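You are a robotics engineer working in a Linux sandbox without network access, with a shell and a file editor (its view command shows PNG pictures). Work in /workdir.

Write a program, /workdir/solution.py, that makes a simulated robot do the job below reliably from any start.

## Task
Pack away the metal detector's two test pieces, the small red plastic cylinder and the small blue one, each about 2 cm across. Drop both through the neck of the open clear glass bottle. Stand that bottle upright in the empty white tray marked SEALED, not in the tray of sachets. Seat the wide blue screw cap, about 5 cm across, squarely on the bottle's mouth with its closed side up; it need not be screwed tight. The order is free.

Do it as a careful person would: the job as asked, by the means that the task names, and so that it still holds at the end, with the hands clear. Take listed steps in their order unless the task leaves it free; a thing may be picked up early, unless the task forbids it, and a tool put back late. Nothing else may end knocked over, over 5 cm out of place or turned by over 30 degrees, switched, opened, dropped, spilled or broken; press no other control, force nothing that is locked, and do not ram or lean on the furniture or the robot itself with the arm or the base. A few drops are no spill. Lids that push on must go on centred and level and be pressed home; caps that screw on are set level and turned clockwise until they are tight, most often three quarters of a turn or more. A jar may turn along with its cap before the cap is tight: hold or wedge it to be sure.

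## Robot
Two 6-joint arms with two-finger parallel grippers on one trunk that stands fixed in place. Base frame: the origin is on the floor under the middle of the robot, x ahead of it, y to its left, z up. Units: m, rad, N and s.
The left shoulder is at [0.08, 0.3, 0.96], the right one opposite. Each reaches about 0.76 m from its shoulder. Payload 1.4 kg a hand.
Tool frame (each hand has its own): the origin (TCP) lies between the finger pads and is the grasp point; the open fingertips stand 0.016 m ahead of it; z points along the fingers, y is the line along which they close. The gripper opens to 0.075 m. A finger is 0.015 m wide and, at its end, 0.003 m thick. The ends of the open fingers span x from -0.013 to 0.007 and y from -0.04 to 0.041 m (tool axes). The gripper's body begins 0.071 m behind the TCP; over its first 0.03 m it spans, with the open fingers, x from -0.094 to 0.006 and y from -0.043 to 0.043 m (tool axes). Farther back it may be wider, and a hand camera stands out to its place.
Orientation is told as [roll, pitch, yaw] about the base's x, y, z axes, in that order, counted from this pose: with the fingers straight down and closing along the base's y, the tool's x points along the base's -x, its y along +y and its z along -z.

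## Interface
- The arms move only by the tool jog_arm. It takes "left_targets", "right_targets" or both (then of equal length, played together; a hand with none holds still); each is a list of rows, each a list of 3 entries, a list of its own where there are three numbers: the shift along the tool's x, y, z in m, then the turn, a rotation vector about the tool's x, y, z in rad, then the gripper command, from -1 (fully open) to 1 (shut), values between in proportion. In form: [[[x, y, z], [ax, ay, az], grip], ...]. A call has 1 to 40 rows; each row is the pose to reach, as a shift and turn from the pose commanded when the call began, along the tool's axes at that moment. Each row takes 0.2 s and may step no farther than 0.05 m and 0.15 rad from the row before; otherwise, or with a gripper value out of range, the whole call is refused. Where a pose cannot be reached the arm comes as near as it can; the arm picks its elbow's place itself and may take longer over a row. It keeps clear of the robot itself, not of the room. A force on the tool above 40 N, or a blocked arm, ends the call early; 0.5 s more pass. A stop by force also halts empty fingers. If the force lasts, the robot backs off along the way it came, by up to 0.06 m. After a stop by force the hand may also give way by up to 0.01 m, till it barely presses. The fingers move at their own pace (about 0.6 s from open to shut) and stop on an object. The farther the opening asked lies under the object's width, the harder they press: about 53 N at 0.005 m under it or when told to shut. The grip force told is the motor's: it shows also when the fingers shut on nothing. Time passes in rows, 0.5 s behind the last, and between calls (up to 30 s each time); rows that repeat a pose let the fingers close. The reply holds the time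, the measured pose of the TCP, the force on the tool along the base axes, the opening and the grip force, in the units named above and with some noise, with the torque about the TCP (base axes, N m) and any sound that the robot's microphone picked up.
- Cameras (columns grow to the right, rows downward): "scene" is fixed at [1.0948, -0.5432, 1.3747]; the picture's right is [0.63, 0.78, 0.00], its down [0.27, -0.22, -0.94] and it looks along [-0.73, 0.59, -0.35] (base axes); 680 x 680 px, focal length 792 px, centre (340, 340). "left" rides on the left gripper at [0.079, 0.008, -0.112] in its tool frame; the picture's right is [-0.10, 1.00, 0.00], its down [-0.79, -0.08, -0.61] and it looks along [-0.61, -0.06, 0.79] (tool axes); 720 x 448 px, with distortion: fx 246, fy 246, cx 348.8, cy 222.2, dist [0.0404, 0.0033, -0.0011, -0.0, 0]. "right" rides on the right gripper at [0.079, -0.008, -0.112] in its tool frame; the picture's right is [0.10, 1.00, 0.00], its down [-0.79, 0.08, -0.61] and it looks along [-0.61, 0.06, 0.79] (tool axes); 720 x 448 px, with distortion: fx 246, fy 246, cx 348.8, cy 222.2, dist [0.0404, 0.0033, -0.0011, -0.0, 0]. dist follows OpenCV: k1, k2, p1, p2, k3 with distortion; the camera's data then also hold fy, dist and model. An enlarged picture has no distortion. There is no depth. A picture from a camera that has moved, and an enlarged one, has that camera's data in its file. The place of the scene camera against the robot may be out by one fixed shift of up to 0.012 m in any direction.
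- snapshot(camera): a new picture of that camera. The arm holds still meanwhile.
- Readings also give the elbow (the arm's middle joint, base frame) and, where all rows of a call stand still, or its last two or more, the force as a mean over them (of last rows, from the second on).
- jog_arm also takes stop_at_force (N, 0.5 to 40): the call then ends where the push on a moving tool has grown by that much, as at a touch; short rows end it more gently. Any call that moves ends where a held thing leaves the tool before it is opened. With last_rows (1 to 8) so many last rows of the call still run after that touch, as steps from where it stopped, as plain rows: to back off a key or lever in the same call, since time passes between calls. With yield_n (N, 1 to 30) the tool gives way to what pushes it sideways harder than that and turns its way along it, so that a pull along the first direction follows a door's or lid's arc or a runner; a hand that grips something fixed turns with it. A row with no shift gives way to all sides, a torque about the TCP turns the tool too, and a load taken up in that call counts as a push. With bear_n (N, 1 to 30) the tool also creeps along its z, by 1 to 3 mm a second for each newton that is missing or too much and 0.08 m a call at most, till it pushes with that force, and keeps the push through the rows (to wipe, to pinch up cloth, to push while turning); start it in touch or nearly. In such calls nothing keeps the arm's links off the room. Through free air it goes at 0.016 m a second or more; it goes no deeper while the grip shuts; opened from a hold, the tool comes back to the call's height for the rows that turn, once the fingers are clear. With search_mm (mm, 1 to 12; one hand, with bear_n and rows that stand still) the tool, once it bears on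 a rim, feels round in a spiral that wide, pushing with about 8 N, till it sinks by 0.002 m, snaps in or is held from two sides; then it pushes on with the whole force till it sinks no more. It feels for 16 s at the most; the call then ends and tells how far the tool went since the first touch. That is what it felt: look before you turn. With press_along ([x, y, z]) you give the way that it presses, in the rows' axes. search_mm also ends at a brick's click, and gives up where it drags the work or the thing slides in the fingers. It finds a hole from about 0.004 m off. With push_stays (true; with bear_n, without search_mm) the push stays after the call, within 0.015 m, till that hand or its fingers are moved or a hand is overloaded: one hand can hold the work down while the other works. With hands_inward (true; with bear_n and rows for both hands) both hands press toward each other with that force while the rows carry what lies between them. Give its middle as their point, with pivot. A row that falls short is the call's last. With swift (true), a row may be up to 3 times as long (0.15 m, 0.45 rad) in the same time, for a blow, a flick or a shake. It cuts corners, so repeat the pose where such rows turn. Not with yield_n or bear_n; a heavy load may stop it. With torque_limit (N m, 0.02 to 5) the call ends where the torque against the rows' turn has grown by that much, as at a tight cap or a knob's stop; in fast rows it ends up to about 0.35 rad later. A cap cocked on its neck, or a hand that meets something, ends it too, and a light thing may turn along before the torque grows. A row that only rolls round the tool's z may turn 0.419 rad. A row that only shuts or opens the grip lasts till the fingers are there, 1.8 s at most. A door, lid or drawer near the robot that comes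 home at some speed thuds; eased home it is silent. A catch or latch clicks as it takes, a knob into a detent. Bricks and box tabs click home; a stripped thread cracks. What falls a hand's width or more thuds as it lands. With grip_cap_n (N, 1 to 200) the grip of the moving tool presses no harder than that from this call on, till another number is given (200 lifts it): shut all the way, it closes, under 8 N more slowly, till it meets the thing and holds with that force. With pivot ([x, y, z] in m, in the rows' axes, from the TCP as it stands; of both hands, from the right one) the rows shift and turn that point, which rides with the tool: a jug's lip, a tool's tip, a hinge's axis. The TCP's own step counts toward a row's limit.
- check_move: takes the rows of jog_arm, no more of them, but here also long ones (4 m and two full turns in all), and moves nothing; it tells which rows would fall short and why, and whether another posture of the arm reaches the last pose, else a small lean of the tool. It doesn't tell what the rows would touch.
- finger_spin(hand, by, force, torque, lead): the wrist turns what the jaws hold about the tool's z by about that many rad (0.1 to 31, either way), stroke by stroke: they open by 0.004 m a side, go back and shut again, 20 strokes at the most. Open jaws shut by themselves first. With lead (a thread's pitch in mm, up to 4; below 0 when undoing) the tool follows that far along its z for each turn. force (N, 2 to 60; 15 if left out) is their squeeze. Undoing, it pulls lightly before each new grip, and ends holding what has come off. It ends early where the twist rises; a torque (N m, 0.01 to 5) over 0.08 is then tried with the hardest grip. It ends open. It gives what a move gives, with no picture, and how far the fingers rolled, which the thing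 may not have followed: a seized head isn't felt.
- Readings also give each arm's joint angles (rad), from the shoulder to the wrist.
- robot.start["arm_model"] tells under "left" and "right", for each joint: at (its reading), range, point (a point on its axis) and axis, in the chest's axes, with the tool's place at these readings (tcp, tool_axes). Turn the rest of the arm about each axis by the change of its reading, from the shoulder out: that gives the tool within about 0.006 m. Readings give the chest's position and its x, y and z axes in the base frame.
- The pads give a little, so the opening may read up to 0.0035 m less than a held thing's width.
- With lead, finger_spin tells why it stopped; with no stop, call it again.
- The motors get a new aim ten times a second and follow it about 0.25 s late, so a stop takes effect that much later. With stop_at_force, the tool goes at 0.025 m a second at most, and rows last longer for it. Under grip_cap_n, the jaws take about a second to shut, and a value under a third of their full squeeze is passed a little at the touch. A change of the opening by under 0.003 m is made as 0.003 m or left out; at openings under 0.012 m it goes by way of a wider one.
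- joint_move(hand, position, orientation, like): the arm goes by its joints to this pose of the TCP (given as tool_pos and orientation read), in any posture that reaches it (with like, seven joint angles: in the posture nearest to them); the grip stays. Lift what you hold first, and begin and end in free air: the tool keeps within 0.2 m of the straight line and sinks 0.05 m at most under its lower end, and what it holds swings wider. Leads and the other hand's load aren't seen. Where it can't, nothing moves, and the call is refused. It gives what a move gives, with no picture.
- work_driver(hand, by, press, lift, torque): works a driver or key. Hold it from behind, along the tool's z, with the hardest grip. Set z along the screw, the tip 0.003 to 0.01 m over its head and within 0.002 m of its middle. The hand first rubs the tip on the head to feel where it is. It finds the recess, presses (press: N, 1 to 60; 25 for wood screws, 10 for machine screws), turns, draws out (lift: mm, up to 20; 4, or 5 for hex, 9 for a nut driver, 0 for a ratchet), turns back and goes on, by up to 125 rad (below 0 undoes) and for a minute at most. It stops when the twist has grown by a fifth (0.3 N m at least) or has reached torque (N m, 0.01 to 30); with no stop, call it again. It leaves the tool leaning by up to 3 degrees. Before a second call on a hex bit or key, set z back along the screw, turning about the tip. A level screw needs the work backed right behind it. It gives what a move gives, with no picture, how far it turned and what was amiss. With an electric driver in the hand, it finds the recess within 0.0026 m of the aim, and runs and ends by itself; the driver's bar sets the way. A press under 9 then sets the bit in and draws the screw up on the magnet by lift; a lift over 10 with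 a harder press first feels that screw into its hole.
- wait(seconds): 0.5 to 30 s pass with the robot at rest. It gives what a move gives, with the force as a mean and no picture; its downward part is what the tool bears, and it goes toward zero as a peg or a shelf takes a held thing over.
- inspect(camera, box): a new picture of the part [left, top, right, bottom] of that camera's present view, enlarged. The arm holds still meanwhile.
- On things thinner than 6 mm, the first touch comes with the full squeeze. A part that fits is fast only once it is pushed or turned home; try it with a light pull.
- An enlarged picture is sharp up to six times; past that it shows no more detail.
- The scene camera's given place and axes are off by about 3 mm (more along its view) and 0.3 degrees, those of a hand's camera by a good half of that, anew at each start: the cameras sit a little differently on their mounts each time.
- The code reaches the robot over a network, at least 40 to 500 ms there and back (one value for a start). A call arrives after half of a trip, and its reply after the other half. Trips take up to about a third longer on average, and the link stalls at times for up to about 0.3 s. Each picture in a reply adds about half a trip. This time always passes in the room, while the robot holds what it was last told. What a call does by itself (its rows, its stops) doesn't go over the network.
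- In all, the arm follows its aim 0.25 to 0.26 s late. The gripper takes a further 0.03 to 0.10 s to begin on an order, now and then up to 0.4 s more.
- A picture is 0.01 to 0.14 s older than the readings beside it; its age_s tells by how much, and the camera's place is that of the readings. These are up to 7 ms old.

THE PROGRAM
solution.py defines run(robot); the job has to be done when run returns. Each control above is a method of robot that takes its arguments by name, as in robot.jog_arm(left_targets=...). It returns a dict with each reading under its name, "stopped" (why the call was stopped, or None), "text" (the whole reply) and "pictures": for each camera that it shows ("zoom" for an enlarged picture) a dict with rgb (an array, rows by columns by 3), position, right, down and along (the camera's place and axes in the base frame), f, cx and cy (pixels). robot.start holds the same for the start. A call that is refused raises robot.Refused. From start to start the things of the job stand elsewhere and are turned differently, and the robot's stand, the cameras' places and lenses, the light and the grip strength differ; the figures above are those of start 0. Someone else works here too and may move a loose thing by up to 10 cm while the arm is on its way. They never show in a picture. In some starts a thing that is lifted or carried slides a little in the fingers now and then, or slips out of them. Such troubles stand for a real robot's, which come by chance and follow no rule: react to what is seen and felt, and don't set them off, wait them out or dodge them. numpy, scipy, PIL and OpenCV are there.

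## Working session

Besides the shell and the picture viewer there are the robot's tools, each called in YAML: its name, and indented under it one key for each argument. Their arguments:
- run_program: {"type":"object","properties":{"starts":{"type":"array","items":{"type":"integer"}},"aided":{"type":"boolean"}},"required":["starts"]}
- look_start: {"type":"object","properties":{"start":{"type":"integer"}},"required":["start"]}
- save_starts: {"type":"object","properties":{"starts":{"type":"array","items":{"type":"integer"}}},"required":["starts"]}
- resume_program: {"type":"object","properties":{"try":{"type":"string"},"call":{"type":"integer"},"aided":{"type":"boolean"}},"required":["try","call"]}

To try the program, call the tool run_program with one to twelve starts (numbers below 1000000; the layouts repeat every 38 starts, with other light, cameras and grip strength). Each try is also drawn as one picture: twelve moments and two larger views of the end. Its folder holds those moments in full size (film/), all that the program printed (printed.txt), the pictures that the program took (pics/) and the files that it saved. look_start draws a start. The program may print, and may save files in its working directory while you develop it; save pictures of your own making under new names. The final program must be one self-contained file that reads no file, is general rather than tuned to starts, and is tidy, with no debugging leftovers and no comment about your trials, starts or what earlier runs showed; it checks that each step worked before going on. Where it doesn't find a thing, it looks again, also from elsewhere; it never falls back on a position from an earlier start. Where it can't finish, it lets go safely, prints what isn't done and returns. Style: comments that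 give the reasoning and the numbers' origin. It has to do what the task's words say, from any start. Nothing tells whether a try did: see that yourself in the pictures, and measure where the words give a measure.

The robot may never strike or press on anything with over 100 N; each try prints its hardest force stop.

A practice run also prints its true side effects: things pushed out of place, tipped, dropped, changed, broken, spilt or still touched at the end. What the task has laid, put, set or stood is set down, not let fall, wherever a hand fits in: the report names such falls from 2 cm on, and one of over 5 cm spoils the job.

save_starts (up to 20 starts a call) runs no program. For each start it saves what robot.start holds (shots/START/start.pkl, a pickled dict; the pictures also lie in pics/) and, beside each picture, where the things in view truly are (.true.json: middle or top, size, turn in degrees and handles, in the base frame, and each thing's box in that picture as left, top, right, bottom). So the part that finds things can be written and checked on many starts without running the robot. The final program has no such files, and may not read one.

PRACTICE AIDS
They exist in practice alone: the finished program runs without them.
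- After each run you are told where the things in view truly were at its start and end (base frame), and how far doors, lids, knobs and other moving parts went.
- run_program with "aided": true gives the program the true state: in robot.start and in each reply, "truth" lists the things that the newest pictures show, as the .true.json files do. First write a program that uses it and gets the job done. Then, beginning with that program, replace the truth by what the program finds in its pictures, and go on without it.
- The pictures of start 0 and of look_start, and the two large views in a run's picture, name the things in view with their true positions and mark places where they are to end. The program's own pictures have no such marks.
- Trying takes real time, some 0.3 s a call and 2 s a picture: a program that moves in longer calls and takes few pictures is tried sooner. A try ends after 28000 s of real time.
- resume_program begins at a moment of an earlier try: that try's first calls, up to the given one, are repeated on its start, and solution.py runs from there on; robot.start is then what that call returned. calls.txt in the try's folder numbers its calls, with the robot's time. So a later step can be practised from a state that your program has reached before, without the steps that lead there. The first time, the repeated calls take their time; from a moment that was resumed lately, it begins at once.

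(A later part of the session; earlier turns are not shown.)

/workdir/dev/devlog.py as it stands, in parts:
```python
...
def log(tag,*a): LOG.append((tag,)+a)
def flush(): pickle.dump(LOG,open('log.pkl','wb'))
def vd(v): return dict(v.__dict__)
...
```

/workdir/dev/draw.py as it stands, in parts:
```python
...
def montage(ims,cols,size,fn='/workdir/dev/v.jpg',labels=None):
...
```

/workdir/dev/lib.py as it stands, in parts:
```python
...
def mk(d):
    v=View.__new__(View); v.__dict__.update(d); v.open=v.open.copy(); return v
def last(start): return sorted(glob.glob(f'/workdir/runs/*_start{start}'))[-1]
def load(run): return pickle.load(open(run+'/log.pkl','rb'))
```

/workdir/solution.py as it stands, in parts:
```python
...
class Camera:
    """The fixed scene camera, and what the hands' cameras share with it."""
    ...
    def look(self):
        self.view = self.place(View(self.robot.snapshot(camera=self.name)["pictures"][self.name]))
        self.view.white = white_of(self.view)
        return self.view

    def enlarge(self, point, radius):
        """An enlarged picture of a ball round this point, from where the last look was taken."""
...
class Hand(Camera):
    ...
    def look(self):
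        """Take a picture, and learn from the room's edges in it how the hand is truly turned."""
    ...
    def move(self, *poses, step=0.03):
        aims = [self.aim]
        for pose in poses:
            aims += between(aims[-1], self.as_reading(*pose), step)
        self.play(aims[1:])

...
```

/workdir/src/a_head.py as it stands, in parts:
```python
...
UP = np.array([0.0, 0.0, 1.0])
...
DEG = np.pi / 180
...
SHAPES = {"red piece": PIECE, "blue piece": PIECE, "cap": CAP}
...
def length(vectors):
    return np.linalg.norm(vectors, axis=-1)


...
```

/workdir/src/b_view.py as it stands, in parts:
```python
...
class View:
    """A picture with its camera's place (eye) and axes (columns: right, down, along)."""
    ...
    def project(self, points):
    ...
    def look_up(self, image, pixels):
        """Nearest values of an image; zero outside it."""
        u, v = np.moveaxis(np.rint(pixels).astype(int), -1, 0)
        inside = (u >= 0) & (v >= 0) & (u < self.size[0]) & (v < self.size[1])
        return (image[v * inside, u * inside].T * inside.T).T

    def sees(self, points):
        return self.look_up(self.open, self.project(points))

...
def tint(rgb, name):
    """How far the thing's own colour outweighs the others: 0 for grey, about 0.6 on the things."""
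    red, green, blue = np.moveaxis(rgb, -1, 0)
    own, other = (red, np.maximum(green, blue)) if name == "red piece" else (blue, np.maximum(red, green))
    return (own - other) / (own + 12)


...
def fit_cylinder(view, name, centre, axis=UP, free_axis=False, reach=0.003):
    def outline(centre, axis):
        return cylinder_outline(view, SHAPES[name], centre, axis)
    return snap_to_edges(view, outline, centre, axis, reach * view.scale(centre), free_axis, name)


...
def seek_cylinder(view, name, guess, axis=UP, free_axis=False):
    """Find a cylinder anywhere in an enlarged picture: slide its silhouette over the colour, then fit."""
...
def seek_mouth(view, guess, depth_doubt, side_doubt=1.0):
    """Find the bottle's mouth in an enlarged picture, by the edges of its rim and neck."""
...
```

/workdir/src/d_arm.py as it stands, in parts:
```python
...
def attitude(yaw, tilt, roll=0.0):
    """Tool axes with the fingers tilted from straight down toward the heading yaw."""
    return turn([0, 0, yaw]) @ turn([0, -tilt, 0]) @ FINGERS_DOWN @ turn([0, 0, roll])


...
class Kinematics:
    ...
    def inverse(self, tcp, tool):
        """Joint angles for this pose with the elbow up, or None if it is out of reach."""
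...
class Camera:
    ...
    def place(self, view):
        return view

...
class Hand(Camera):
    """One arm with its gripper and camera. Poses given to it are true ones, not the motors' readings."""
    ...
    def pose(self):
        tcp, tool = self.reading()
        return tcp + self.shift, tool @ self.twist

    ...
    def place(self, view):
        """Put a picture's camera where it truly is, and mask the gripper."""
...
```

```bash
cd /workdir && cat src/c_search.py src/d_arm.py
```

```text
# ---------------------------------------------------------------- searching the table

def on_level(view, pixels, height):
    """Where the lines of sight through these pixels come down to this height."""
    rays = view.rays(pixels)
    return view.eye + rays * (height - view.eye[2]) / np.minimum(rays[:, 2:], -1e-3)


def in_workspace(points):
    """In front of the robot, and no more than a hand's width beyond either shoulder's reach of 0.76 m."""
    x, y = points[..., 0], points[..., 1]
    return (x > 0.3) & (np.hypot(x - 0.08, np.abs(y) - 0.3) < 0.84)


def colour_mask(view, name):
    return (tint(cv2.blur(view.rgb, (3, 3)) / view.white, name) > 0.22) & view.open


def cylinder_candidates(view, name, count=3):
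    """Places of the colour patches that look most like the cylinder standing on the table."""
    labels, boxes, middles = cv2.connectedComponentsWithStats(colour_mask(view, name).astype(np.uint8))[1:]
    places = on_level(view, np.nan_to_num(middles), TABLE + SHAPES[name][-1][1])
    scored = []
    for label in np.flatnonzero(in_workspace(places) & (boxes[:, 4] > 20)):
        outline = view.project(cylinder_outline(view, SHAPES[name], places[label], UP, 24)[0])
        model = cv2.fillConvexPoly(np.zeros(labels.shape, np.uint8), np.rint(outline).astype(np.int32), 1) > 0
        shared = (labels[model] == label).sum()
        scored.append((shared / (model.sum() + boxes[label, 4] - shared), label))
    return [places[label] for overlap, label in sorted(scored, reverse=True)[:count] if overlap > 0.15]


def mouth_candidates(view, count=4):
    """Places where the edges in the picture best follow the whole outline of an upright bottle."""
    pixels = np.indices(view.size // 2).T * 2
    places = on_level(view, pixels, TABLE + BOTTLE_HEIGHT).reshape(*pixels.shape[:2], 3)
    possible, field = in_workspace(places), edge_field(view, 0.9)
    score = np.zeros(possible.shape)
    score[possible] = np.concatenate([edge_match(view, field, *bottle_edges(view.eye, some, 4, 6)).mean(-1)
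                                      for some in np.array_split(places[possible], 20)])
    return [places[index] for index in peaks(score, 15, count)]


class Tray:
    """A rectangular tray, by the middle of its rim and the heading of its long side."""

    def __init__(self, size, centre, yaw):
        self.half, self.centre, self.yaw = np.array(size[:2]) / 2, centre, yaw
        self.axes = turn([0, 0, yaw])

    def outside(self, points):
        """Level distance from the rim's outer edge; negative inside."""
        beyond = np.abs(((points - self.centre) @ self.axes)[..., :2]) - self.half + TRAY_CORNER
        return length(np.maximum(beyond, 0)) + np.minimum(beyond.max(-1), 0) - TRAY_CORNER

    def floor_points(self):
        grid = np.array(list(itertools.product(np.linspace(-0.7, 0.7, 30), repeat=2))) * self.half
        return self.centre + np.c_[grid, np.zeros(len(grid))] @ self.axes.T


def find_tray(view, size, cell=0.002):
    """The best match of a tray's rim, with its quality, in the picture laid flat at the rim's height."""
    middle, count = np.array([0.6, 0.0, TABLE + size[2]]), int(1.5 / cell)
    cells = (np.indices((count, count)).T - (count - 1) / 2) * cell
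    places = middle + np.dstack([cells, np.zeros((count, count))])
    pixels = view.project(places).astype(np.float32)
    grey = cv2.GaussianBlur(cv2.cvtColor(view.rgb, cv2.COLOR_RGB2GRAY).astype(np.float32), (0, 0), 0.7)
    flat = cv2.GaussianBlur(cv2.remap(grey, pixels, None, cv2.INTER_LINEAR), (0, 0), 0.6)
    usable = ndimage.binary_erosion(view.look_up(view.open, pixels), iterations=3) & (places[..., 0] > 0.3)
    slope = np.dstack(np.gradient(flat)[::-1])
    slope = (slope / np.hypot(length(slope), 2.0)[..., None] * usable[..., None]).astype(np.float32)
    best = (0.0, None)
    for yaw in np.arange(0, 90, 2) * DEG:
        warp = cv2.getRotationMatrix2D(((count - 1) / 2,) * 2, yaw / DEG, 1)
        turned = cv2.warpAffine(slope, warp, (count, count)) @ warp[:, :2].T.astype(np.float32)
        rising = turned ** 3
        for quarter, sides in enumerate((size[:2], size[1::-1])):
            scores = []
            for axis in (0, 1):
                run = cv2.blur(rising[..., axis], (1, int((sides[1 - axis] - 2 * TRAY_CORNER) / cell))[::1 - 2 * axis])
                outer, inner = (int(round((sides[axis] / 2 - inset) / cell)) for inset in (0, TRAY_RIM))
                for sign in (-1, 1):
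                    # The white rim is lit from above: brighter than the wall inside it and, but for glare,
                    # than what lies outside.
                    falls, rises = (sign * np.roll(run, -sign * offset, 1 - axis) for offset in (outer, inner))
                    scores.append((np.maximum(-falls, 0.5 * falls) + np.maximum(rises, -0.3 * rises)) / 2)
            score = 0.7 * np.mean(scores, 0) + 0.3 * np.min(scores, 0)
            v, u = np.unravel_index(score.argmax(), score.shape)
            centre = middle + turn([0, 0, yaw]) @ np.r_[cells[v, u], 0]
            if score[v, u] > best[0] and in_workspace(centre):
                best = (score[v, u], Tray(size, centre, yaw + quarter * np.pi / 2))
    return best[::-1]


def sachet_share(view, tray):
    """The share of the tray's inside that shows the sachets' magenta print."""
    red, green, blue = (view.look_up(view.rgb, view.project(tray.floor_points())) / view.white).T
    return np.mean((red > 1.2 * green + 5) & (blue > 1.1 * green + 5))


# ---------------------------------------------------------------- arms

FINGERS_DOWN = np.diag([-1.0, 1.0, -1.0])  # tool axes at orientation zero
WIDEST = 0.075


class Setback(Exception):
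    """A step did not work; the job looks afresh and tries again."""


def attitude(yaw, tilt, roll=0.0):
    """Tool axes with the fingers tilted from straight down toward the heading yaw."""
    return turn([0, 0, yaw]) @ turn([0, -tilt, 0]) @ FINGERS_DOWN @ turn([0, 0, roll])


def between(start, end, step, turn_step=0.11):
    """Poses on the straight way from one pose to another, without the first."""
    shift, spin = end[0] - start[0], rotvec(end[1] @ start[1].T)
    count = int(max(1, np.ceil(length(shift) / step), np.ceil(length(spin) / turn_step)))
    return [(start[0] + shift * k / count, turn(spin * k / count) @ start[1]) for k in range(1, count + 1)]


def finger_corners(opening, side):
    """A finger is a pyramid, from its thin tip to a root 24 mm thick (tool axes)."""
    corners = np.array([[0.006, 0, 0.016], [0.002, 0.003, 0.016], [0.007, 0, -0.063],
                        [0.007, 0.025, -0.063], [-0.02, 0.025, -0.063], [-0.065, 0, -0.063]])
    return (corners + [0, opening / 2, 0]) * [1, side, 1]


class Kinematics:
    """The arm as robot.start describes it."""
    JOINTS = [0, 1, 3, 4, 5, 6]  # the third of the seven readings has no joint behind it

    def __init__(self, start, side):
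        model, chest = start["arm_model"][side], np.array(start["chest position"])
        self.at, self.limits, self.points, self.axes = (
            np.array(model[key], float)[self.JOINTS] for key in ("at", "range", "point", "axis"))
        self.points, self.axes = self.points + chest, unit(self.axes)
        self.tcp = model["tcp"] + chest
        self.tool = Rotation.from_matrix(np.transpose(model["tool_axes"])).as_matrix()
        upper, lower = unit(np.diff(self.points[1:4], axis=0))
        self.straight = self.at[2] - np.arccos(upper @ lower)  # the elbow's reading at full stretch
        self.limits += [0.04, -0.04]
        self.limits[2, 0] = self.straight + 0.12

    def forward(self, angles):
        """TCP, tool axes and Jacobian."""
        rotation, offset, axes, points = np.eye(3), np.zeros(3), [], []
        for axis, point, change in zip(self.axes, self.points, angles - self.at):
            axes.append(rotation @ axis)
            points.append(rotation @ point + offset)
            rotation = rotation @ turn(axis * change)
            offset = points[-1] - rotation @ point
        tcp = rotation @ self.tcp + offset
        return tcp, rotation @ self.tool, np.hstack([np.cross(axes, tcp - points), axes]).T

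    def inverse(self, tcp, tool):
        """Joint angles for this pose with the elbow up, or None if it is out of reach."""
        angles = self.at
        for _ in range(25):
            place, axes, jacobian = self.forward(angles)
            miss = np.r_[tcp - place, 0.3 * cv2.Rodrigues(tool @ axes.T)[0][:, 0]]
            if length(miss) < 3e-4:
                return angles
            jacobian[3:] *= 0.3
            step = np.linalg.solve(jacobian.T @ jacobian + 1e-4 * np.eye(6), jacobian.T @ miss)
            angles = np.clip(angles + step * min(1, 0.5 / np.abs(step).max()), *self.limits.T)
        return None


class Camera:
    """The fixed scene camera, and what the hands' cameras share with it."""

    def __init__(self, robot, name):
        self.robot, self.name = robot, name
        self.view = None

    def place(self, view):
        return view

    def look(self):
        self.view = self.place(View(self.robot.snapshot(camera=self.name)["pictures"][self.name]))
        self.view.white = white_of(self.view)
        return self.view

    def enlarge(self, point, radius):
        """An enlarged picture of a ball round this point, from where the last look was taken."""
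        pixels = self.view.project(point + radius * np.vstack([np.eye(3), -np.eye(3)]) @ self.view.axes.T)
        half = np.maximum(np.ptp(pixels, axis=0) / 2, self.view.size / 12)  # sharp up to six times
        half = np.minimum(half, self.view.size / 2)
        middle = np.clip((pixels.min(0) + pixels.max(0)) / 2, half, self.view.size - half)
        box = np.r_[middle - half, middle + half].tolist()
        view = self.place(View(self.robot.inspect(camera=self.name, box=box)["pictures"]["zoom"]))
        view.white = self.view.white
        return view


class Hand(Camera):
    """One arm with its gripper and camera. Poses given to it are true ones, not the motors' readings."""

    def __init__(self, robot, side):
        super().__init__(robot, side)
        self.arm = Kinematics(robot.start, side)
        self.base = self.arm.points[0] * LEVEL
        self.reply = robot.start
        self.aim = self.reading()  # the pose last commanded, which rows count from
        self.gap = WIDEST  # the opening last commanded
        self.twist, self.shift = np.eye(3), np.zeros(3)  # true pose against the reading
        self.doubt = 5 * DEG

    def value(self, key):
        return np.array(self.reply[f"{self.name}_{key}"], float)

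    def reading(self):
        return self.value("tool_pos"), Rotation.from_euler("xyz", self.value("orientation")).as_matrix() @ FINGERS_DOWN

    def pose(self):
        tcp, tool = self.reading()
        return tcp + self.shift, tool @ self.twist

    def as_reading(self, tcp, tool):
        return tcp - self.shift, tool @ self.twist.T

    def bearing(self, point):
        return np.arctan2(point[1] - self.base[1], point[0] - self.base[0])

    def bend(self, tcp, tool):
        """How far the elbow is from straight at this pose; 0 if the pose is out of reach."""
        angles = self.arm.inverse(*self.as_reading(tcp, tool))
        return 0.0 if angles is None else angles[2] - self.arm.straight

    def place(self, view):
        """Put a picture's camera where it truly is, and mask the gripper."""
        (read_tcp, read_tool), (tcp, tool) = self.reading(), self.pose()
        view.eye, view.axes = tcp + tool @ read_tool.T @ (view.eye - read_tcp), tool @ read_tool.T @ view.axes
        body = np.array(list(itertools.product((0.007, -0.09), (-0.065, 0.065), (-0.06, -0.13))))
        hidden = np.zeros(view.open.shape, np.uint8)
        for corners in [body] + [finger_corners(self.value("opening"), side) for side in (-1, 1)]:
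            cv2.fillConvexPoly(hidden, cv2.convexHull(view.project(tcp + corners @ tool.T).astype(np.int32)), 1)
        view.open = hidden == 0
        return view

    def look(self):
        """Take a picture, and learn from the room's edges in it how the hand is truly turned."""
        view = super().look()
        tcp, tool = self.pose()
        correction = room_turn(view, self.doubt)
        self.twist, self.doubt = self.twist @ tool.T @ correction @ tool, 0.7 * DEG
        view.eye, view.axes = tcp + correction @ (view.eye - tcp), correction @ view.axes
        return view

    def play(self, aims, **options):
        """Command a series of poses, given as the motors read them."""
        grip = 1 - 2 * self.gap / WIDEST
        for first in range(0, len(aims), 40):
            batch = aims[first:first + 40]
            origin, axes = self.aim
            rows = [[((tcp - origin) @ axes).tolist(), rotvec(axes.T @ tool).tolist(), grip] for tcp, tool in batch]
            self.reply = self.robot.jog_arm(**{f"{self.name}_targets": rows}, **options)
            self.aim = batch[-1]
            if self.reply["stopped"]:
                self.aim = self.reading()
                raise Setback(f"the {self.name} arm stopped: {self.reply['stopped']}")

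    def move(self, *poses, step=0.03):
        aims = [self.aim]
        for pose in poses:
            aims += between(aims[-1], self.as_reading(*pose), step)
        self.play(aims[1:])

    def settle(self, tcp, tool, across=0.001, height=0.003, step=0.01):
        """Go to a pose and work off what the joints' friction leaves; they stick most in height."""
        goal, goal_tool = self.as_reading(tcp, tool)
        if length(goal - self.reading()[0]) > 0.008:
            self.move((tcp, tool), step=step)
        for _ in range(8):
            place, axes = self.reading()
            miss = goal - place
            if length(miss[:2]) < across and abs(miss[2]) < height:
                break
            lead = np.clip(self.aim[0] + 0.7 * miss - goal, -0.015, 0.015)
            spin = np.clip(rotvec(self.aim[1] @ goal_tool.T) + 0.4 * rotvec(goal_tool @ axes.T), -0.03, 0.03)
            self.play(between(self.aim, (goal + lead, turn(spin) @ goal_tool), step))

    def set_gap(self, gap, **options):
        """Open or shut the fingers; returns the opening that they reach."""
        self.gap = gap
        self.play([self.aim] * 3, **options)
        return self.value("opening")
```

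```bash
cd /workdir && cat dev/devlog.py dev/lib.py dev/draw.py dev/summ.py dev/e5.py dev/e7.py; ls runs
```

```text
import pickle
np.set_printoptions(suppress=True,linewidth=170,precision=4)
LOG=[]
def log(tag,*a): LOG.append((tag,)+a)
def flush(): pickle.dump(LOG,open('log.pkl','wb'))
def vd(v): return dict(v.__dict__)
def tr(r,name): return [t for t in r.get('truth',[]) if t['name']==name]
def extra(r): return [l for l in r['text'].split('\n') if not l.startswith(('left','right','chest','time'))]
import pickle,time,glob,sys,os,json
for f in sorted(glob.glob('/workdir/src/*.py'))+['/workdir/dev/draw.py']: exec(compile(open(f).read(),f,'exec'))
def mk(d):
    v=View.__new__(View); v.__dict__.update(d); v.open=v.open.copy(); return v
def last(start): return sorted(glob.glob(f'/workdir/runs/*_start{start}'))[-1]
def load(run): return pickle.load(open(run+'/log.pkl','rb'))
def draw(view,pts,im=None,col=(0,255,255)):
    im=view.rgb[:,:,::-1].copy() if im is None else im
    for p in view.project(pts): cv2.circle(im,(int(p[0]*16),int(p[1]*16)),16,col,-1,cv2.LINE_AA,4)
    return im
def montage(ims,cols,size,fn='/workdir/dev/v.jpg',labels=None):
    out=[]
    for k,i in enumerate(ims):
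        s=min(size[0]/i.shape[1],size[1]/i.shape[0]); j=cv2.resize(i,None,fx=s,fy=s,interpolation=cv2.INTER_AREA)[:size[1],:size[0]]
        c=np.zeros((size[1],size[0],3),np.uint8); c[:j.shape[0],:j.shape[1]]=j
        if labels: cv2.putText(c,labels[k],(4,16),0,0.5,(0,0,0),3); cv2.putText(c,labels[k],(4,16),0,0.5,(0,255,255),1)
        out.append(c)
    while len(out)%cols: out.append(out[0]*0)
    cv2.imwrite(fn,np.vstack([np.hstack(out[i:i+cols]) for i in range(0,len(out),cols)]))
np.set_printoptions(suppress=True,linewidth=170,precision=4)
import json,glob,pickle,sys,os
import numpy as np
def truth(s):
    out={}
    for c in ('scene','left','right'):
        for t in json.load(open(f'/workdir/shots/{s}/pics/000_{c}.true.json'))['things']:
            out.setdefault((t['name'],tuple(t.get('centre',t.get('top',[])))),t)
    return list(out.values())
if __name__=='__main__':
  for s in sorted(int(x) for x in os.listdir('shots')):
    d=pickle.load(open(f'shots/{s}/start.pkl','rb'))
    p=d['pictures']['scene']
    print('==',s,'cam',p['position'],p['along'],p['f'],'L',d['left_tool_pos'],'R',d['right_tool_pos'],d['chest position'])
    oth=set()
    for t in sorted(truth(s),key=lambda t:t['name']):
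        if t['name'] in('test piece','lab bottle','cap','tray'):
            print('   ',t['name'],t['centre'],t['size'],t['yaw'],t['tilt'])
        else: oth.add(t['name'])
    print('   ',oth)
def state(robot,tag):
    r=robot.snapshot(camera='scene'); c=tr(r,'cap'); b=tr(r,'lab bottle')
    if not(c and b):
        r=robot.snapshot(camera='left'); c=tr(r,'cap'); b=tr(r,'lab bottle')
    print(tag,[(t['centre'],t['yaw'],t['tilt']) for t in c+b])
    return np.array(b[0]['centre'])+0.068*UP if b else None

def both(h,M):
    h.look(); p,R=h.pose(); v=h.enlarge(p-0.02*UP,0.045); v.open[:]=True
    c,a,q=seek_cylinder(v,'cap',p-0.007*UP,free_axis=True); hide_cylinder(v,'cap',c,a); m,_,q2=seek_mouth(v,M,0.004,0.008); log('both',vd(v),c,a,m)
    print('cap-mouth',((c-m)*1e3).round(1),'axis',a[:2],'q %.2f %.2f'%(q,q2),'mouth',m,'inhand',(R.T@(c-p)*1e3).round(1))
    return p,R,c,a,m
def run(robot):
    h=Hand(robot,'left'); C=np.array(tr(robot.start,'cap')[0]['centre'])
    h.move((np.array([0.32,0.3,1.02]),attitude(0,0.35)),(np.array([0.38,0.3,1.05]),attitude(0,0.7))); h.look(); h.look()
    tilt=45*DEG; A=attitude(h.bearing(C),tilt); u=heading(h.bearing(C))
    h.gap=0.06
    h.move((C-0.04*u+0.07*UP,A)); h.settle(C-0.03*u+0.045*UP,A,0.003); h.look(); v=h.enlarge(C,0.045); c,a,q=seek_cylinder(v,'cap',C); log('cap',vd(v),c,a); print('cap',c,q)
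    G=c+0.007*UP; h.settle(G+0.03*UP,A,0.002); h.settle(G,A,0.0015,0.002)
    print('open',h.set_gap(0,grip_cap_n=40),h.value('grasp_force'))
    h.move((G+0.04*UP-0.02*u,A),(np.r_[(G-0.02*u)[:2],1.07],A),step=0.015)
    P=np.array([0.48,0.25,1.08]); h.move((P,A),(P,attitude(0,80*DEG,-110*DEG))); sc=Camera(robot,'scene'); sc.look(); log('under',vd(sc.enlarge(P,0.05))); h.move((P,A))
    M=state(robot,'lifted')
    A=attitude(h.bearing(M),tilt); H=M+0.042*UP
    h.move((H-0.02*heading(h.bearing(M))+0.01*UP,A),step=0.015); h.settle(H,A)
    p,R,c,a,m=both(h,M); S=swing(a,UP); A=S@R; off=S@(p-c); h.settle(m+0.028*UP+off,A)
    for k in range(4):
        p,R,c,a,m=both(h,m); state(robot,'hover'); off=p-c
        if k and length((c-m)[:2])<0.0008: break
        h.settle(m+0.020*UP+off,A,0.0007,0.002)
    for k in range(7):
        p,R=h.pose(); h.play([(h.aim[0]-0.005*UP+0.5*(m+off-p)*LEVEL,h.aim[1])]); print(((h.pose()[0]-off-m)*1e3).round(1),h.value('force'),extra(h.reply))
    state(robot,'down'); h.look(); v=h.enlarge(m,0.045); log('down',vd(v))
    if 0:
        try: h.play([h.aim]*15,bear_n=25,press_along=(-UP@h.aim[1]).tolist())
        except Setback as e: print(e)
        print(h.pose()[0]-off-m,h.value('force'),extra(h.reply)); state(robot,'pressed'); h.aim=h.reading()
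    h.play([(h.aim[0]*LEVEL+h.reading()[0]*UP,h.aim[1])])
    h.set_gap(0.07); state(robot,'released'); p,R=h.pose()
    h.move((p+0.03*UP-0.03*u,R),(p+0.04*UP-0.1*u,R),step=0.01); state(robot,'away'); sc.look(); log('end',vd(sc.enlarge(m,0.05)))
    flush()
def run(robot):
    hands=[Hand(robot,s) for s in('left','right')]
    for h in hands:
        sg=np.sign(h.base[1]); p,R=h.pose()
        h.move((np.array([min(p[0],0.33),p[1],p[2]+0.05]),attitude(0,0.05)),(np.array([0.32,0.3*sg,1.02]),attitude(0,0.35)),(np.array([0.36,0.23*sg,1.13]),attitude(-0.35*sg,37*DEG)))
    for h in hands+[Camera(robot,'scene')]:
        T=robot.snapshot(camera=h.name)['truth']
        v=h.look(); log('look',h.name,vd(v),T)
        for t in T:
            X=np.array(t['centre'])
            if not v.sees(X): continue
            if t['name'] in('cap','test piece'): log(t['name'],h.name,vd(h.enlarge(X,0.04)),X)
            if t['name']=='lab bottle': log('bottle',h.name,vd(h.enlarge(X+0.055*UP,0.05)),X+0.068*UP)
        for c in mouth_candidates(v,3): log('cand',h.name,vd(h.enlarge(c-0.013*UP,0.05)),c)
    h=hands[0]; h.play(between(h.aim,(np.array([0.36,0.3,1.2]),attitude(0,0.2)),0.03)); log('text',h.reply['text'],h.reply['stopped'])
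    flush()
002_start0
003_start13
003_start15
003_start19
004_start5
005_start5
006_start5
007_start5
008_start5
009_start5
010_start5
011_start0
011_start1
011_start10
011_start11
011_start14
011_start19
011_start2
011_start4
011_start8
011_start9
```

```bash
cd /workdir && cat > /tmp/a.py <<'E'
exec(open('/workdir/dev/lib.py').read())
S=[0,1,2,4,8,9,10,11,14,19]
ims=[];lab=[]
for s in S:
    L=load(last(s))
    print(s,[l for l in L[-1][1].split('\n') if not l.startswith(('left','right','chest','time'))],L[-1][2])
    for e in L:
        if e[0]=='look' and e[1]!='scene' and s in S[:5]: ims.append(e[2]['rgb'][:,:,::-1]); lab.append(f'{s} {e[1]}')
montage(ims,2,(720,448),labels=lab)
E
python3 /tmp/a.py
```

```text
0 [] None
1 [] None
2 [] None
4 [] None
8 [] None
9 [] None
10 [] None
11 [] None
14 [] None
19 [] None
```

View /workdir/dev/v.jpg

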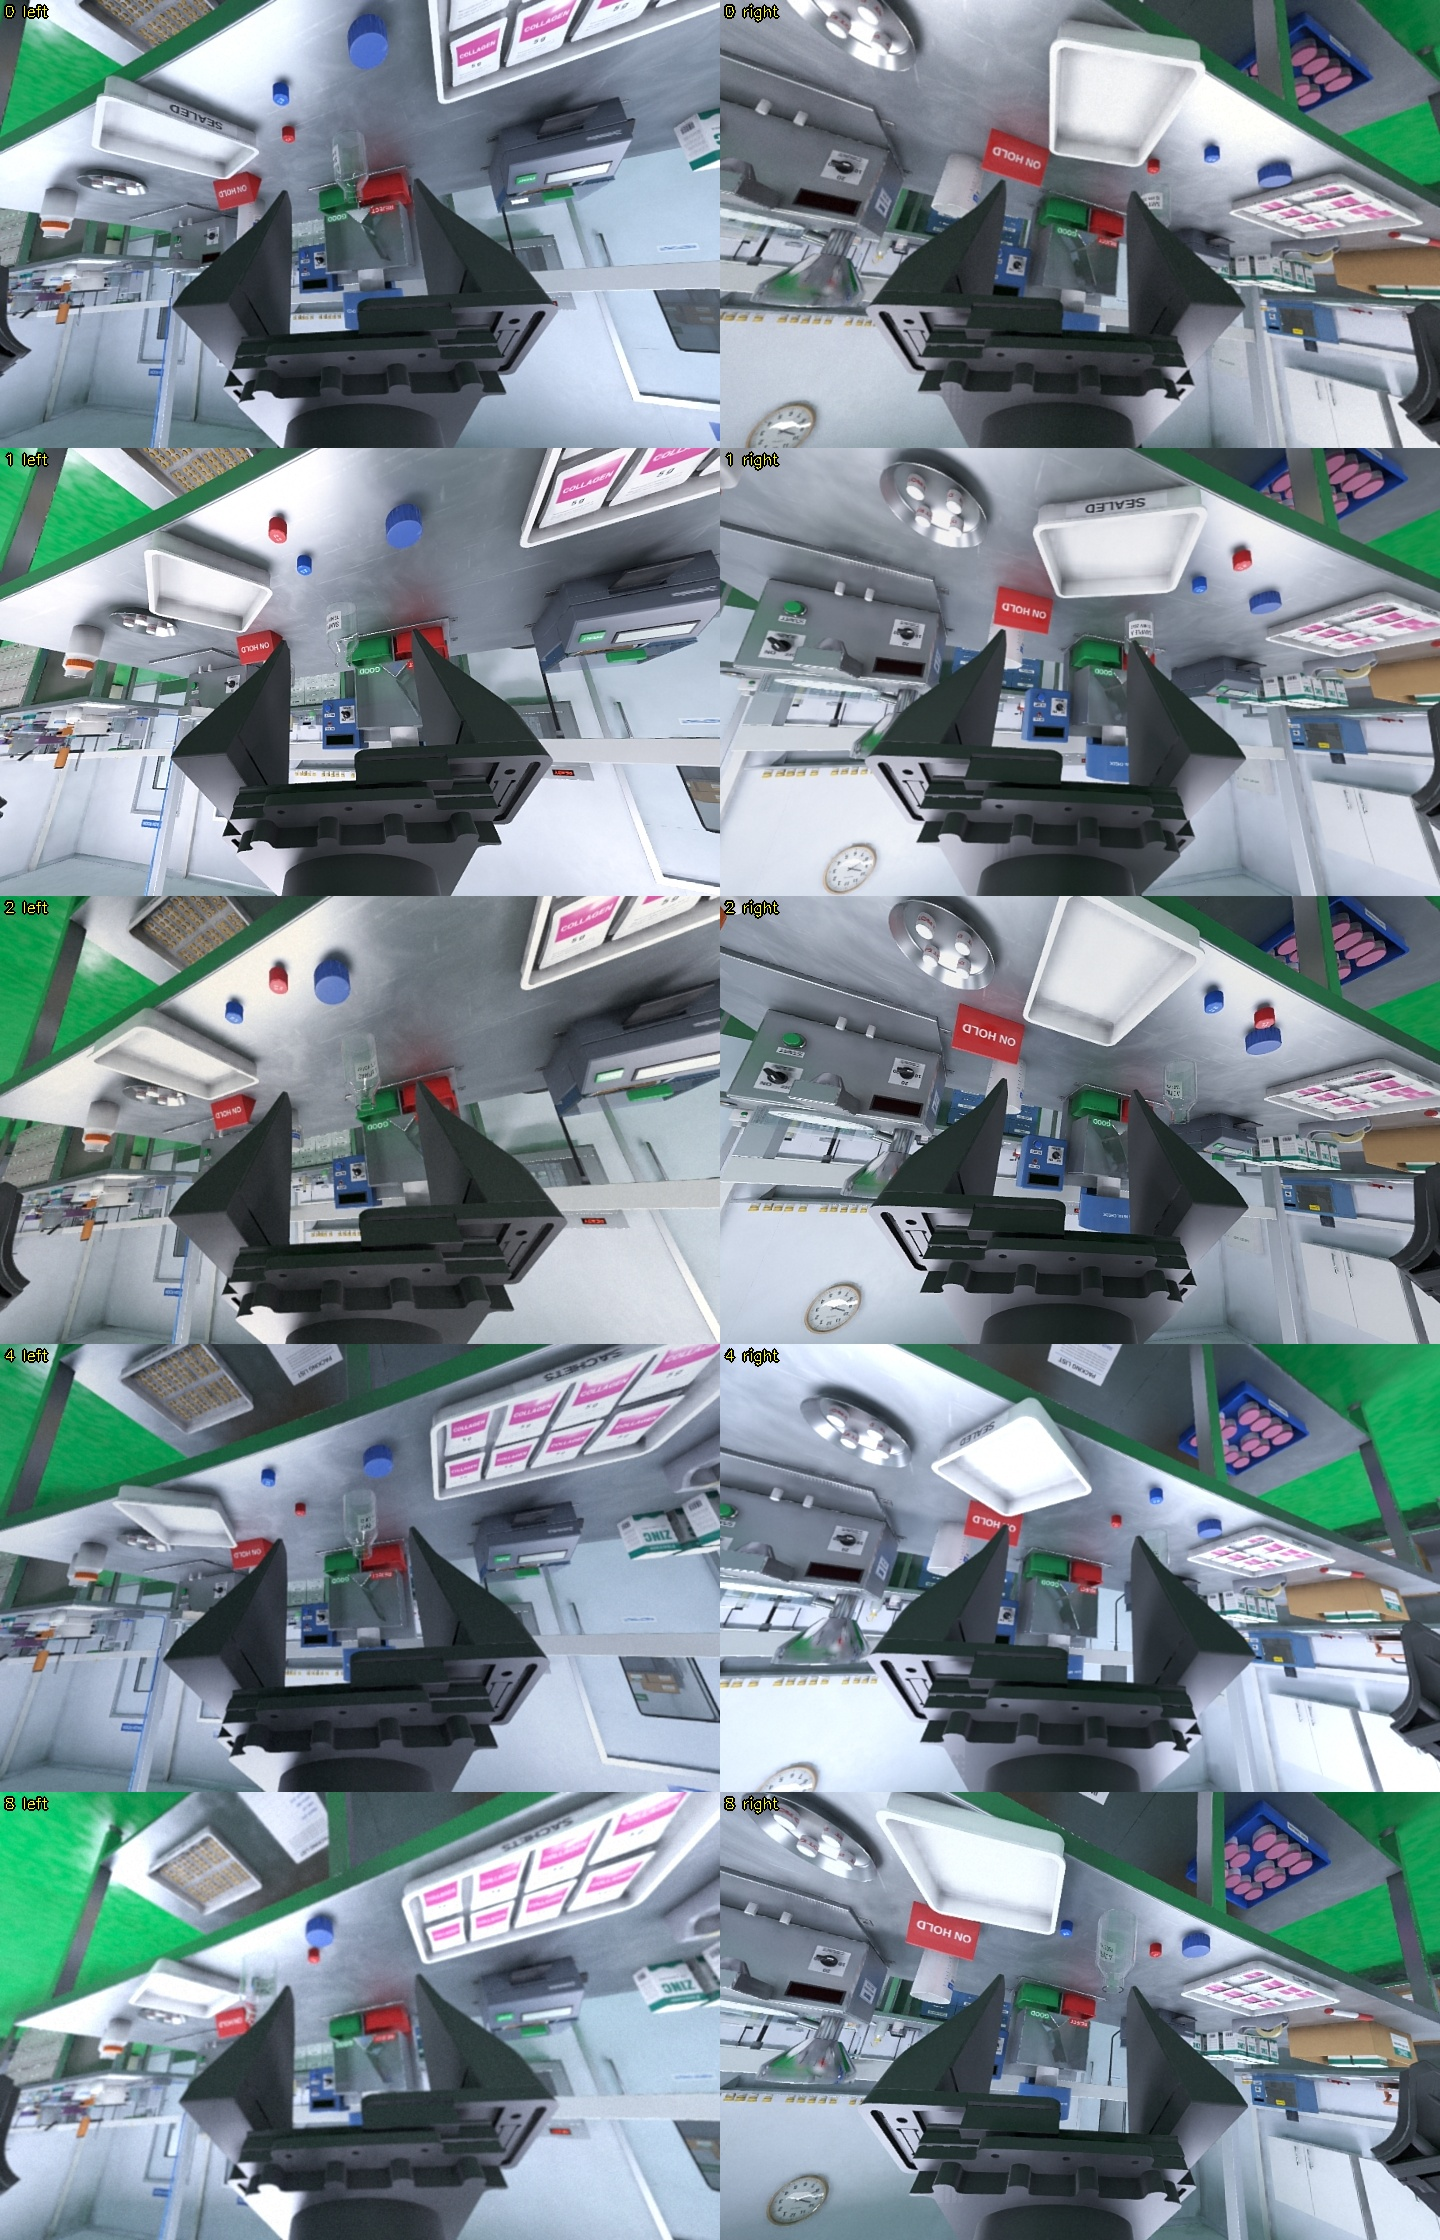

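```bash
cd /workdir && cat > /tmp/a.py <<'E'
exec(open('/workdir/dev/lib.py').read())
S=[0,1,2,4,8,9,10,11,14,19]
print(load(last(0))[-1][1])
for s in S:
    L=load(last(s)); print('==',s)
    out={}
    for e in L:
        if e[0] in('cap','test piece'):
            v=mk(e[2]); X=e[3]
            names=['cap'] if e[0]=='cap' else ['red piece','blue piece']
            c,a,q=max((seek_cylinder(v,n,X) for n in names),key=lambda f:f[2]-5*length(f[0]-X))
            r=c-v.eye; c2=v.eye+r*(X[2]-v.eye[2])/r[2]
            out.setdefault(e[1],[]).append('%s %s %s q%.2f'%(e[0][0],((c-X)*1e3).round().astype(int),((c2-X)[:2]*1e3).round().astype(int),q))
        if e[0]=='bottle':
            v=mk(e[2]); X=e[3]; M=X
            c,a,q=seek_mouth(v,X,0.01,0.02)
            r=c-v.eye; c2=v.eye+r*(X[2]-v.eye[2])/r[2]
            out.setdefault(e[1],[]).append('B %s %s q%.2f'%(((c-X)*1e3).round().astype(int),((c2-X)[:2]*1e3).round().astype(int),q))
    for e in L:
        if e[0]=='cand':
            v=mk(e[2]); c,a,q=seek_mouth(v,e[3],0.02,0.02)
            out[e[1]].append('(%d q%.2f)'%(length(e[3]-M)*1e3,q))
    for k in out: print(' ',k[0],'|'.join(sorted(out[k],key=lambda x:x[0])))
E
python3 /tmp/a.py
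```

```text
time: 12.9
left_tool_pos: [0.3589, 0.2534, 1.1527]
left_orientation: [-0.023, -0.501, -0.229]
left_force: [-1.2, -2.0, 0.3]
left_torque: [0.04, -0.01, -0.04]
left_opening: 0.075
left_grasp_force: 0.1
left_joint angles: [0.129, 0.045, 0.0, 1.073, 1.525, 1.501, -0.087]
left_elbow: [0.0917, 0.2962, 1.2239]
left hand out of reach, approached as far as the arm can: row 3 (row 3: joint 4 at its end (1 is at the shoulder); short by 0.016 m and 0.087 rad)
right_tool_pos: [0.3596, -0.2311, 1.1282]
right_orientation: [-0.003, -0.646, 0.344]
right_force: [-1.3, -1.3, -2.6]
right_torque: [-0.01, -0.02, -0.04]
right_opening: 0.075
right_grasp_force: 0.1
right_joint angles: [0.197, -0.152, 0.0, 1.442, 1.211, 1.487, -0.117]
right_elbow: [0.04, -0.304, 1.221]
left joints allow a turn about the tool's z of: [2.094, -2.269]
chest position: [0.0001, 0.0, 0.96]
chest axes: [[1.0, 0.0, 0.0], [0.0, 1.0, 0.0], [0.0, 0.0, 1.0]]
== 0
  l (1034 q0.46)|(941 q0.50)|(868 q0.45)|B [ 1  2 -4] [-10   6] q0.77|c [ 3  2 -6] [-2  3] q0.95|t [-4  7  1] [-3  6] q0.79|t [-5  7  0] [-5  7] q0.84
  r (505 q0.52)|(466 q0.47)|(492 q0.57)|B [-19  -5 -13] [-51 -36] q0.01|c [2 4 3] [4 9] q0.93|t [-6 -8 11] [4 6] q0.77|t [-5 -3  8] [5 6] q0.83
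  s (81 q0.57)|(11 q0.73)|(106 q0.27)|B [4 4 4] [-1 12] q0.73|c [3 5 2] [0 9] q0.94|t [ 23 -17  18] [0 7] q0.77|t [ 22 -17  20] [1 7] q0.74
== 1
  l (886 q0.53)|(782 q0.44)|(517 q0.62)|B [ 4 -1  2] [ 9 -3] q0.56|c [3 0 1] [5 0] q0.98|t [-5  5  8] [ 4 -1] q0.83|t [-5  6 10] [ 3 -1] q0.75
  r (558 q0.50)|(546 q0.55)|(560 q0.52)|B [  3  20 -17] [-42 -17] q0.23|c [ 4  2 -3] [ 1 -3] q0.96|t [-4 -8  4] [ 1 -3] q0.83|t [-1 -7  3] [ 1 -3] q0.78
  s (96 q0.55)|(32 q0.80)|(582 q0.43)|B [ 4 -4 15] [-5 30] q0.81|c [ 2 -1 14] [-9 27] q0.94|t [ 14 -26  27] [-7 19] q0.74|t [ 16 -25  27] [-9 19] q0.74
== 2
  l (597 q0.65)|(45 q0.75)|(759 q0.23)|B [ 0 -2 14] [ 36 -15] q0.77|c [ 1 -1 12] [11 -6] q0.95|t [-7  8 20] [  9 -12] q0.73|t [-6  5 20] [ 9 -8] q0.72
  r (535 q0.52)|(539 q0.49)|(389 q0.44)|B [12  1  0] [12  1] q0.68|c [11  1 -1] [10  0] q0.91|t [ 0 -9  8] [ 7 -1] q0.74|t [  3 -11   7] [ 9 -1] q0.76
  s (51 q0.68)|(180 q0.55)|(494 q0.48)|B [ 9 10 16] [ 4 52] q0.68|c [10 10 14] [ 2 39] q0.95|t [16 -8 24] [ 2 31] q0.77|t [15 -6 22] [ 1 35] q0.84
== 4
  l (558 q0.28)|(268 q0.37)|(737 q0.53)|B [-1 -3  5] [14 -8] q0.72|c [ 1 -4  4] [ 5 -5] q0.96|t [-6  2  9] [ 4 -7] q0.82|t [-7  1  8] [ 6 -7] q0.87
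  r (507 q0.52)|(533 q0.41)|(546 q0.26)|B [  1  19 -20] [-48 -31] q0.03|c [0 5 7] [ 9 18] q0.95|t [-9 -5 15] [ 7 11] q0.83|t [-6  0 11] [11 12] q0.95
  s (58 q0.53)|(115 q0.59)|(872 q0.19)|B [-7 -3 19] [-35  45] q0.75|c [-25  13   9] [-37  31] q0.30|t [ 14 -26  26] [-21  12] q0.40|t [-1  0  1] [-1  1] q0.00
== 8
  l (357 q0.32)|(619 q0.51)|(369 q0.30)|B [ 3 -1 10] [ 25 -24] q0.43|c [ 3  0 10] [14 -7] q0.95|t [ 19 -17 -15] [-1  4] q0.25|t [-4  5 15] [15 -8] q0.83
  r (683 q0.49)|(1007 q0.58)|(634 q0.52)|B [ 3  1 -2] [-2 -3] q0.70|c [ 1  0 -2] [-2 -4] q0.94|t [-5 -3  2] [-2 -2] q0.92|t [-7 -8  4] [-3 -4] q0.82
  s (29 q0.86)|(289 q0.52)|(546 q0.59)|B [ 0 -5 11] [ -8 -29] q0.86|c [ 0 -6  9] [ -6 -18] q0.89|t [ 5 15 21] [ -4 -23] q0.82|t [ 8 17 25] [ -4 -18] q0.77
== 9
  l (678 q0.62)|(22 q0.73)|(608 q0.27)|B [-1  3  8] [27 -2] q0.73|c [1 2 7] [10  2] q0.96|t [-6  3 14] [8 0] q0.89|t [-9  3 14] [10  1] q0.85
  r (579 q0.55)|(469 q0.53)|(758 q0.58)|c [2 3 7] [12 18] q0.89|t [96 13 12] [112  35] q0.90|t [-4 -6 12] [12 16] q0.91
  s (10 q0.86)|(230 q0.51)|(1280 q0.33)|B [4 3 9] [  1 -11] q0.85|c [3 3 9] [-2 -5] q0.91|t [16 21 26] [-2 -5] q0.75|t [ 9 13 18] [-1 -5] q0.72
== 10
  l (349 q0.34)|(370 q0.38)|(673 q0.53)|B [ 8 -3  5] [ 23 -11] q0.65|c [1 0 7] [ 9 -3] q0.93|t [-5  4 11] [ 8 -4] q0.83|t [-5  4 11] [ 9 -4] q0.87
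  r (544 q0.54)|(909 q0.53)|(922 q0.54)|B [12  4 -5] [-4 -5] q0.37|c [ 4  0 -4] [-1 -6] q0.94|t [-3 -8  2] [-1 -6] q0.86|t [-3 -6  1] [-2 -5] q0.93
  s (24 q0.84)|(228 q0.57)|(556 q0.25)|B [ 4 -2 10] [-15 -19] q0.83|c [ 3 -1  9] [-13 -11] q0.95|t [21 11 19] [-12 -12] q0.91|t [21 12 20] [-11 -12] q0.87
== 11
  l (1037 q0.52)|(3 q0.69)|(926 q0.47)|B [-6  3  1] [-2  3] q0.69|c [-1  2 -1] [-2  2] q0.98|t [-7  4  4] [-3  3] q0.95|t [-8  6  5] [-3  3] q0.83
  r (388 q0.50)|(6 q0.61)|(419 q0.54)|B [10  2 -4] [ -2 -11] q0.59|c [ 7 -1 -4] [ 2 -9] q0.87|t [  0 -12   2] [ 2 -9] q0.81|t [ 0 -9  1] [ 2 -8] q0.80
  s (29 q0.84)|(1042 q0.53)|(838 q0.48)|B [10 -3 12] [ -5 -31] q0.84|c [ 9 -4 10] [ -3 -18] q0.84|t [22 12 20] [ -2 -19] q0.81|t [23 16 21] [ -2 -22] q0.75
== 14
  l (367 q0.38)|(385 q0.43)|(824 q0.40)|B [ 8 -3  1] [10 -4] q0.59|c [1 0 2] [ 3 -1] q0.97|t [-6  9  7] [ 2 -2] q0.82|t [-6  8  7] [ 3 -2] q0.89
  r (986 q0.45)|(530 q0.45)|(877 q0.56)|B [11  4 -8] [-15 -11] q0.50|c [ 7  2 -8] [-3 -7] q0.96|t [-1 -2 -1] [-3 -3] q0.89|t [-2 -2 -2] [-5 -3] q0.88
  s (603 q0.56)|(208 q0.55)|(18 q0.68)|B [ 3  6 13] [  2 -18] q0.64|c [ 3  7 12] [ -1 -10] q0.94|t [ 9 34 28] [ -2 -13] q0.71|t [ 6 27 24] [  0 -13] q0.80
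== 19
  l (4 q0.86)|(624 q0.65)|(589 q0.24)|B [ 4  5 -2] [-4  6] q0.85|c [ 4  5 -3] [0 5] q0.97|t [-4  8  1] [-2  7] q0.88|t [-3  6  2] [-1  5] q0.90
  r (470 q0.55)|(543 q0.53)|(541 q0.49)|c [-3  4  4] [ 3 13] q0.84|t [-13  -4  10] [4 9] q0.69|t [-10  -6  10] [ 2 11] q0.84
  s (31 q0.80)|(601 q0.29)|(74 q0.32)|B [ 2 -3 14] [-20  21] q0.79|c [ 23 -23  23] [-11  11] q0.28|t [ 19 -17  18] [-2  1] q0.36|t [ 19 -17  24] [-18  14] q0.81
```

```bash
cd /workdir && cat > /tmp/a.py <<'E'
exec(open('/workdir/dev/lib.py').read())
class R: pass
r=R(); r.start=pickle.load(open('shots/0/start.pkl','rb'))
h=Hand(r,'left'); print(h.arm.limits.T)
v=h.place(View(r.start['pictures']['left'])); p,T=h.pose()
e0=T.T@(v.eye-p); A0=T.T@v.axes
G=np.array([(x,y,z) for x in np.arange(.4,.81,.04) for y in np.arange(-.2,.5,.05) for z in (.88,1.016) if x>.5 or z<.9])
v.open=ndimage.binary_erosion(v.open,iterations=12)
def sc(q,pr=False):
    p=q[:3]; T=attitude(*q[3:])
    v.eye=p+T@e0; v.axes=T@A0
    vis=v.sees(G); d=v.eye-G; s=d[:,2]/length(d)
    if pr: print('vis',vis.mean(),'el',np.degrees(np.arcsin(s[G[:,2]>1])).mean(),'dist',length(d).mean(),'eye',v.eye,'j',h.arm.inverse(p,T))
    return (vis*s/length(d)**0.5).mean()
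rng=np.random.default_rng(0)
for zmax,rl in((1.2,2),(1.3,2),(1.3,1.0),(1.3,0.3),(1.4,2)):
  lo=np.array([.25,.15,1.1,-1,0.3,-rl]); hi=np.array([.5,.45,zmax,1,1.6,rl])
  best=(0,None)
  for k in range(6000):
    q=rng.uniform(lo,hi) if k<2500 or best[1] is None else np.clip(best[1]+rng.normal(size=6)*(hi-lo)*0.05,lo,hi)
    s=sc(q)
    if s>best[0]:
        j=h.arm.inverse(q[:3],attitude(*q[3:]))
        if j is not None and (j>h.arm.limits[:,0]+.15).all() and (j<h.arm.limits[:,1]-.15).all(): best=(s,q)
  print(zmax,rl,best); sc(best[1],1)
print(sc(np.array([.36,.23,1.13,-.35,37*DEG,0]),1))
E
python3 /tmp/a.py
cat > /tmp/b.py <<'E'
exec(open('/workdir/dev/lib.py').read())
S=[0,1,2,9,10,11,14,19]
D=[]
for s in S:
    L=load(last(s))
    for cam in('left','right','scene'):
        e=[e for e in L if e[0]=='cap' and e[1]==cam][0]; c,a,q=seek_cylinder(mk(e[2]),'cap',e[3]); off=c-e[3]
        if q<0.88: continue
        for e in L:
            if e[0]=='test piece' and e[1]==cam:
                v=mk(e[2]); X=e[3]+off
                n=max(['red piece','blue piece'],key=lambda n:tint(v.look_up(v.rgb,v.project(X))/v.white,n))
                c,a,q=fit_cylinder(v,n,X)
                if q>0.7 and length(c-X)<0.04: D.append((v,n,X))
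print(len(D))
for r,b in((.0115,.001),(.012,.001),(.012,.0005),(.012,.0015),(.012,.002),(.0125,.002)):
  for bb in(0,b):
    P=((r-bb,-.011),(r,-.011+bb),(r,.011-b),(r-b,.011)); SHAPES['red piece']=SHAPES['blue piece']=P
    o=[]
    for v,n,X in D:
        c,a,q=fit_cylinder(v,n,X); o.append((q,length(c-v.eye)/length(X-v.eye)))
    print(r,b,bb,np.mean(o,0),np.std(o,0))
E
python3 /tmp/b.py
```

```text
[[-2.5431 -1.4959  0.3606 -1.4959  0.0749 -2.0195]
 [ 2.9794  2.0195  3.0143  1.4959  3.0667  2.0195]]
1.2 2 (np.float64(0.6523299890361829), array([ 0.4618,  0.1897,  1.2   , -0.8619,  0.8451, -2.    ]))
vis 0.631578947368421 el 38.56409788980539 dist 0.5036618854919711 eye [0.361  0.1918 1.2938] j [-0.0565  0.2893  0.9108  1.3413  0.9342  1.2847]
1.3 2 (np.float64(0.812767369511947), array([ 0.437 ,  0.2379,  1.3   , -0.0893,  0.9699,  2.    ]))
vis 0.7969924812030075 el 45.911789150238306 dist 0.5999750657931595 eye [0.3733 0.3123 1.3967] j [ 0.3742  0.0255  0.8828  1.2825  1.8047 -1.8359]
1.3 1.0 (np.float64(0.6096274002135771), array([ 0.4404,  0.165 ,  1.1116, -0.1515,  0.5366, -0.2472]))
vis 0.7781954887218046 el 21.77428554711303 dist 0.44996280751436457 eye [0.3151 0.1725 1.1681] j [0.3368 0.3065 0.9699 1.336  1.6651 0.407 ]
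1.3 0.3 (np.float64(0.6082889618188236), array([ 0.4375,  0.1906,  1.125 , -0.2344,  0.5587, -0.2677]))
vis 0.793233082706767 el 22.80858654836225 dist 0.4620358665125962 eye [0.312  0.2071 1.1789] j [0.2552 0.2647 0.9747 1.3434 1.5818 0.2853]
1.4 2 (np.float64(0.8036288075107969), array([ 0.5   ,  0.2239,  1.2737, -0.1066,  0.9144,  2.    ]))
vis 0.7218045112781954 el 49.130947400854325 dist 0.552091844575599 eye [0.443  0.2988 1.3741] j [ 0.3306  0.2589  0.692   1.2882  1.7477 -1.8619]
vis 0.8082706766917294 el 18.548918575047953 dist 0.5253405536025829 eye [0.2399 0.2824 1.1724] j [ 0.1965 -0.1458  1.4276  1.2194  1.4786 -0.1229]
0.5307682510772084
40
0.0115 0.001 0 [0.7399 0.9792] [0.0933 0.0157]
0.0115 0.001 0.001 [0.8182 0.9752] [0.0642 0.0061]
0.012 0.001 0 [0.8412 1.0211] [0.1013 0.0067]
0.012 0.001 0.001 [0.9133 1.0106] [0.0435 0.0033]
0.012 0.0005 0 [0.7971 1.0232] [0.1076 0.0106]
0.012 0.0005 0.0005 [0.8399 1.0193] [0.0824 0.0054]
0.012 0.0015 0 [0.9144 1.0167] [0.0527 0.0038]
0.012 0.0015 0.0015 [0.9068 1.001 ] [0.0306 0.0048]
0.012 0.002 0 [0.93   1.0109] [0.032  0.0037]
0.012 0.002 0.002 [0.7989 0.9888] [0.0952 0.0079]
0.0125 0.002 0 [0.9312 1.041 ] [0.0286 0.0033]
0.0125 0.002 0.002 [0.6109 1.0125] [0.1092 0.014 ]
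```

```bash
cd /workdir && sed -i 's/^PIECE = .*/PIECE = ((0.011, -0.011), (0.012, -0.010), (0.012, 0.009), (0.010, 0.011))/' src/a_head.py && cat > dev/e8.py <<'E'
def run(robot):
    hands=[Hand(robot,s) for s in('left','right')]
    for h in hands:
        sg=np.sign(h.base[1]); p,R=h.pose()
        h.move((np.array([min(p[0],0.33),p[1],p[2]+0.05]),attitude(0,0.05)),(np.array([0.32,0.3*sg,1.02]),attitude(0,0.35)),(np.array([0.36,0.27*sg,1.13]),attitude(0,45*DEG)),(np.array([0.44,0.24*sg,1.26]),attitude(-0.1*sg,52*DEG,1.8*sg)))
    for h in hands+[Camera(robot,'scene')]:
        T=robot.snapshot(camera=h.name)['truth']
        v=h.look(); log('look',h.name,vd(v),T)
        for t in T:
            X=np.array(t['centre'])
            if not v.sees(X): continue
            if t['name'] in('cap','test piece'): log(t['name'],h.name,vd(h.enlarge(X,0.04)),X)
            if t['name']=='lab bottle': log('bottle',h.name,vd(h.enlarge(X+0.055*UP,0.05)),X+0.068*UP)
    flush()
E
cat src/*.py dev/devlog.py dev/e8.py > solution.py
```

```text
(no output)
```

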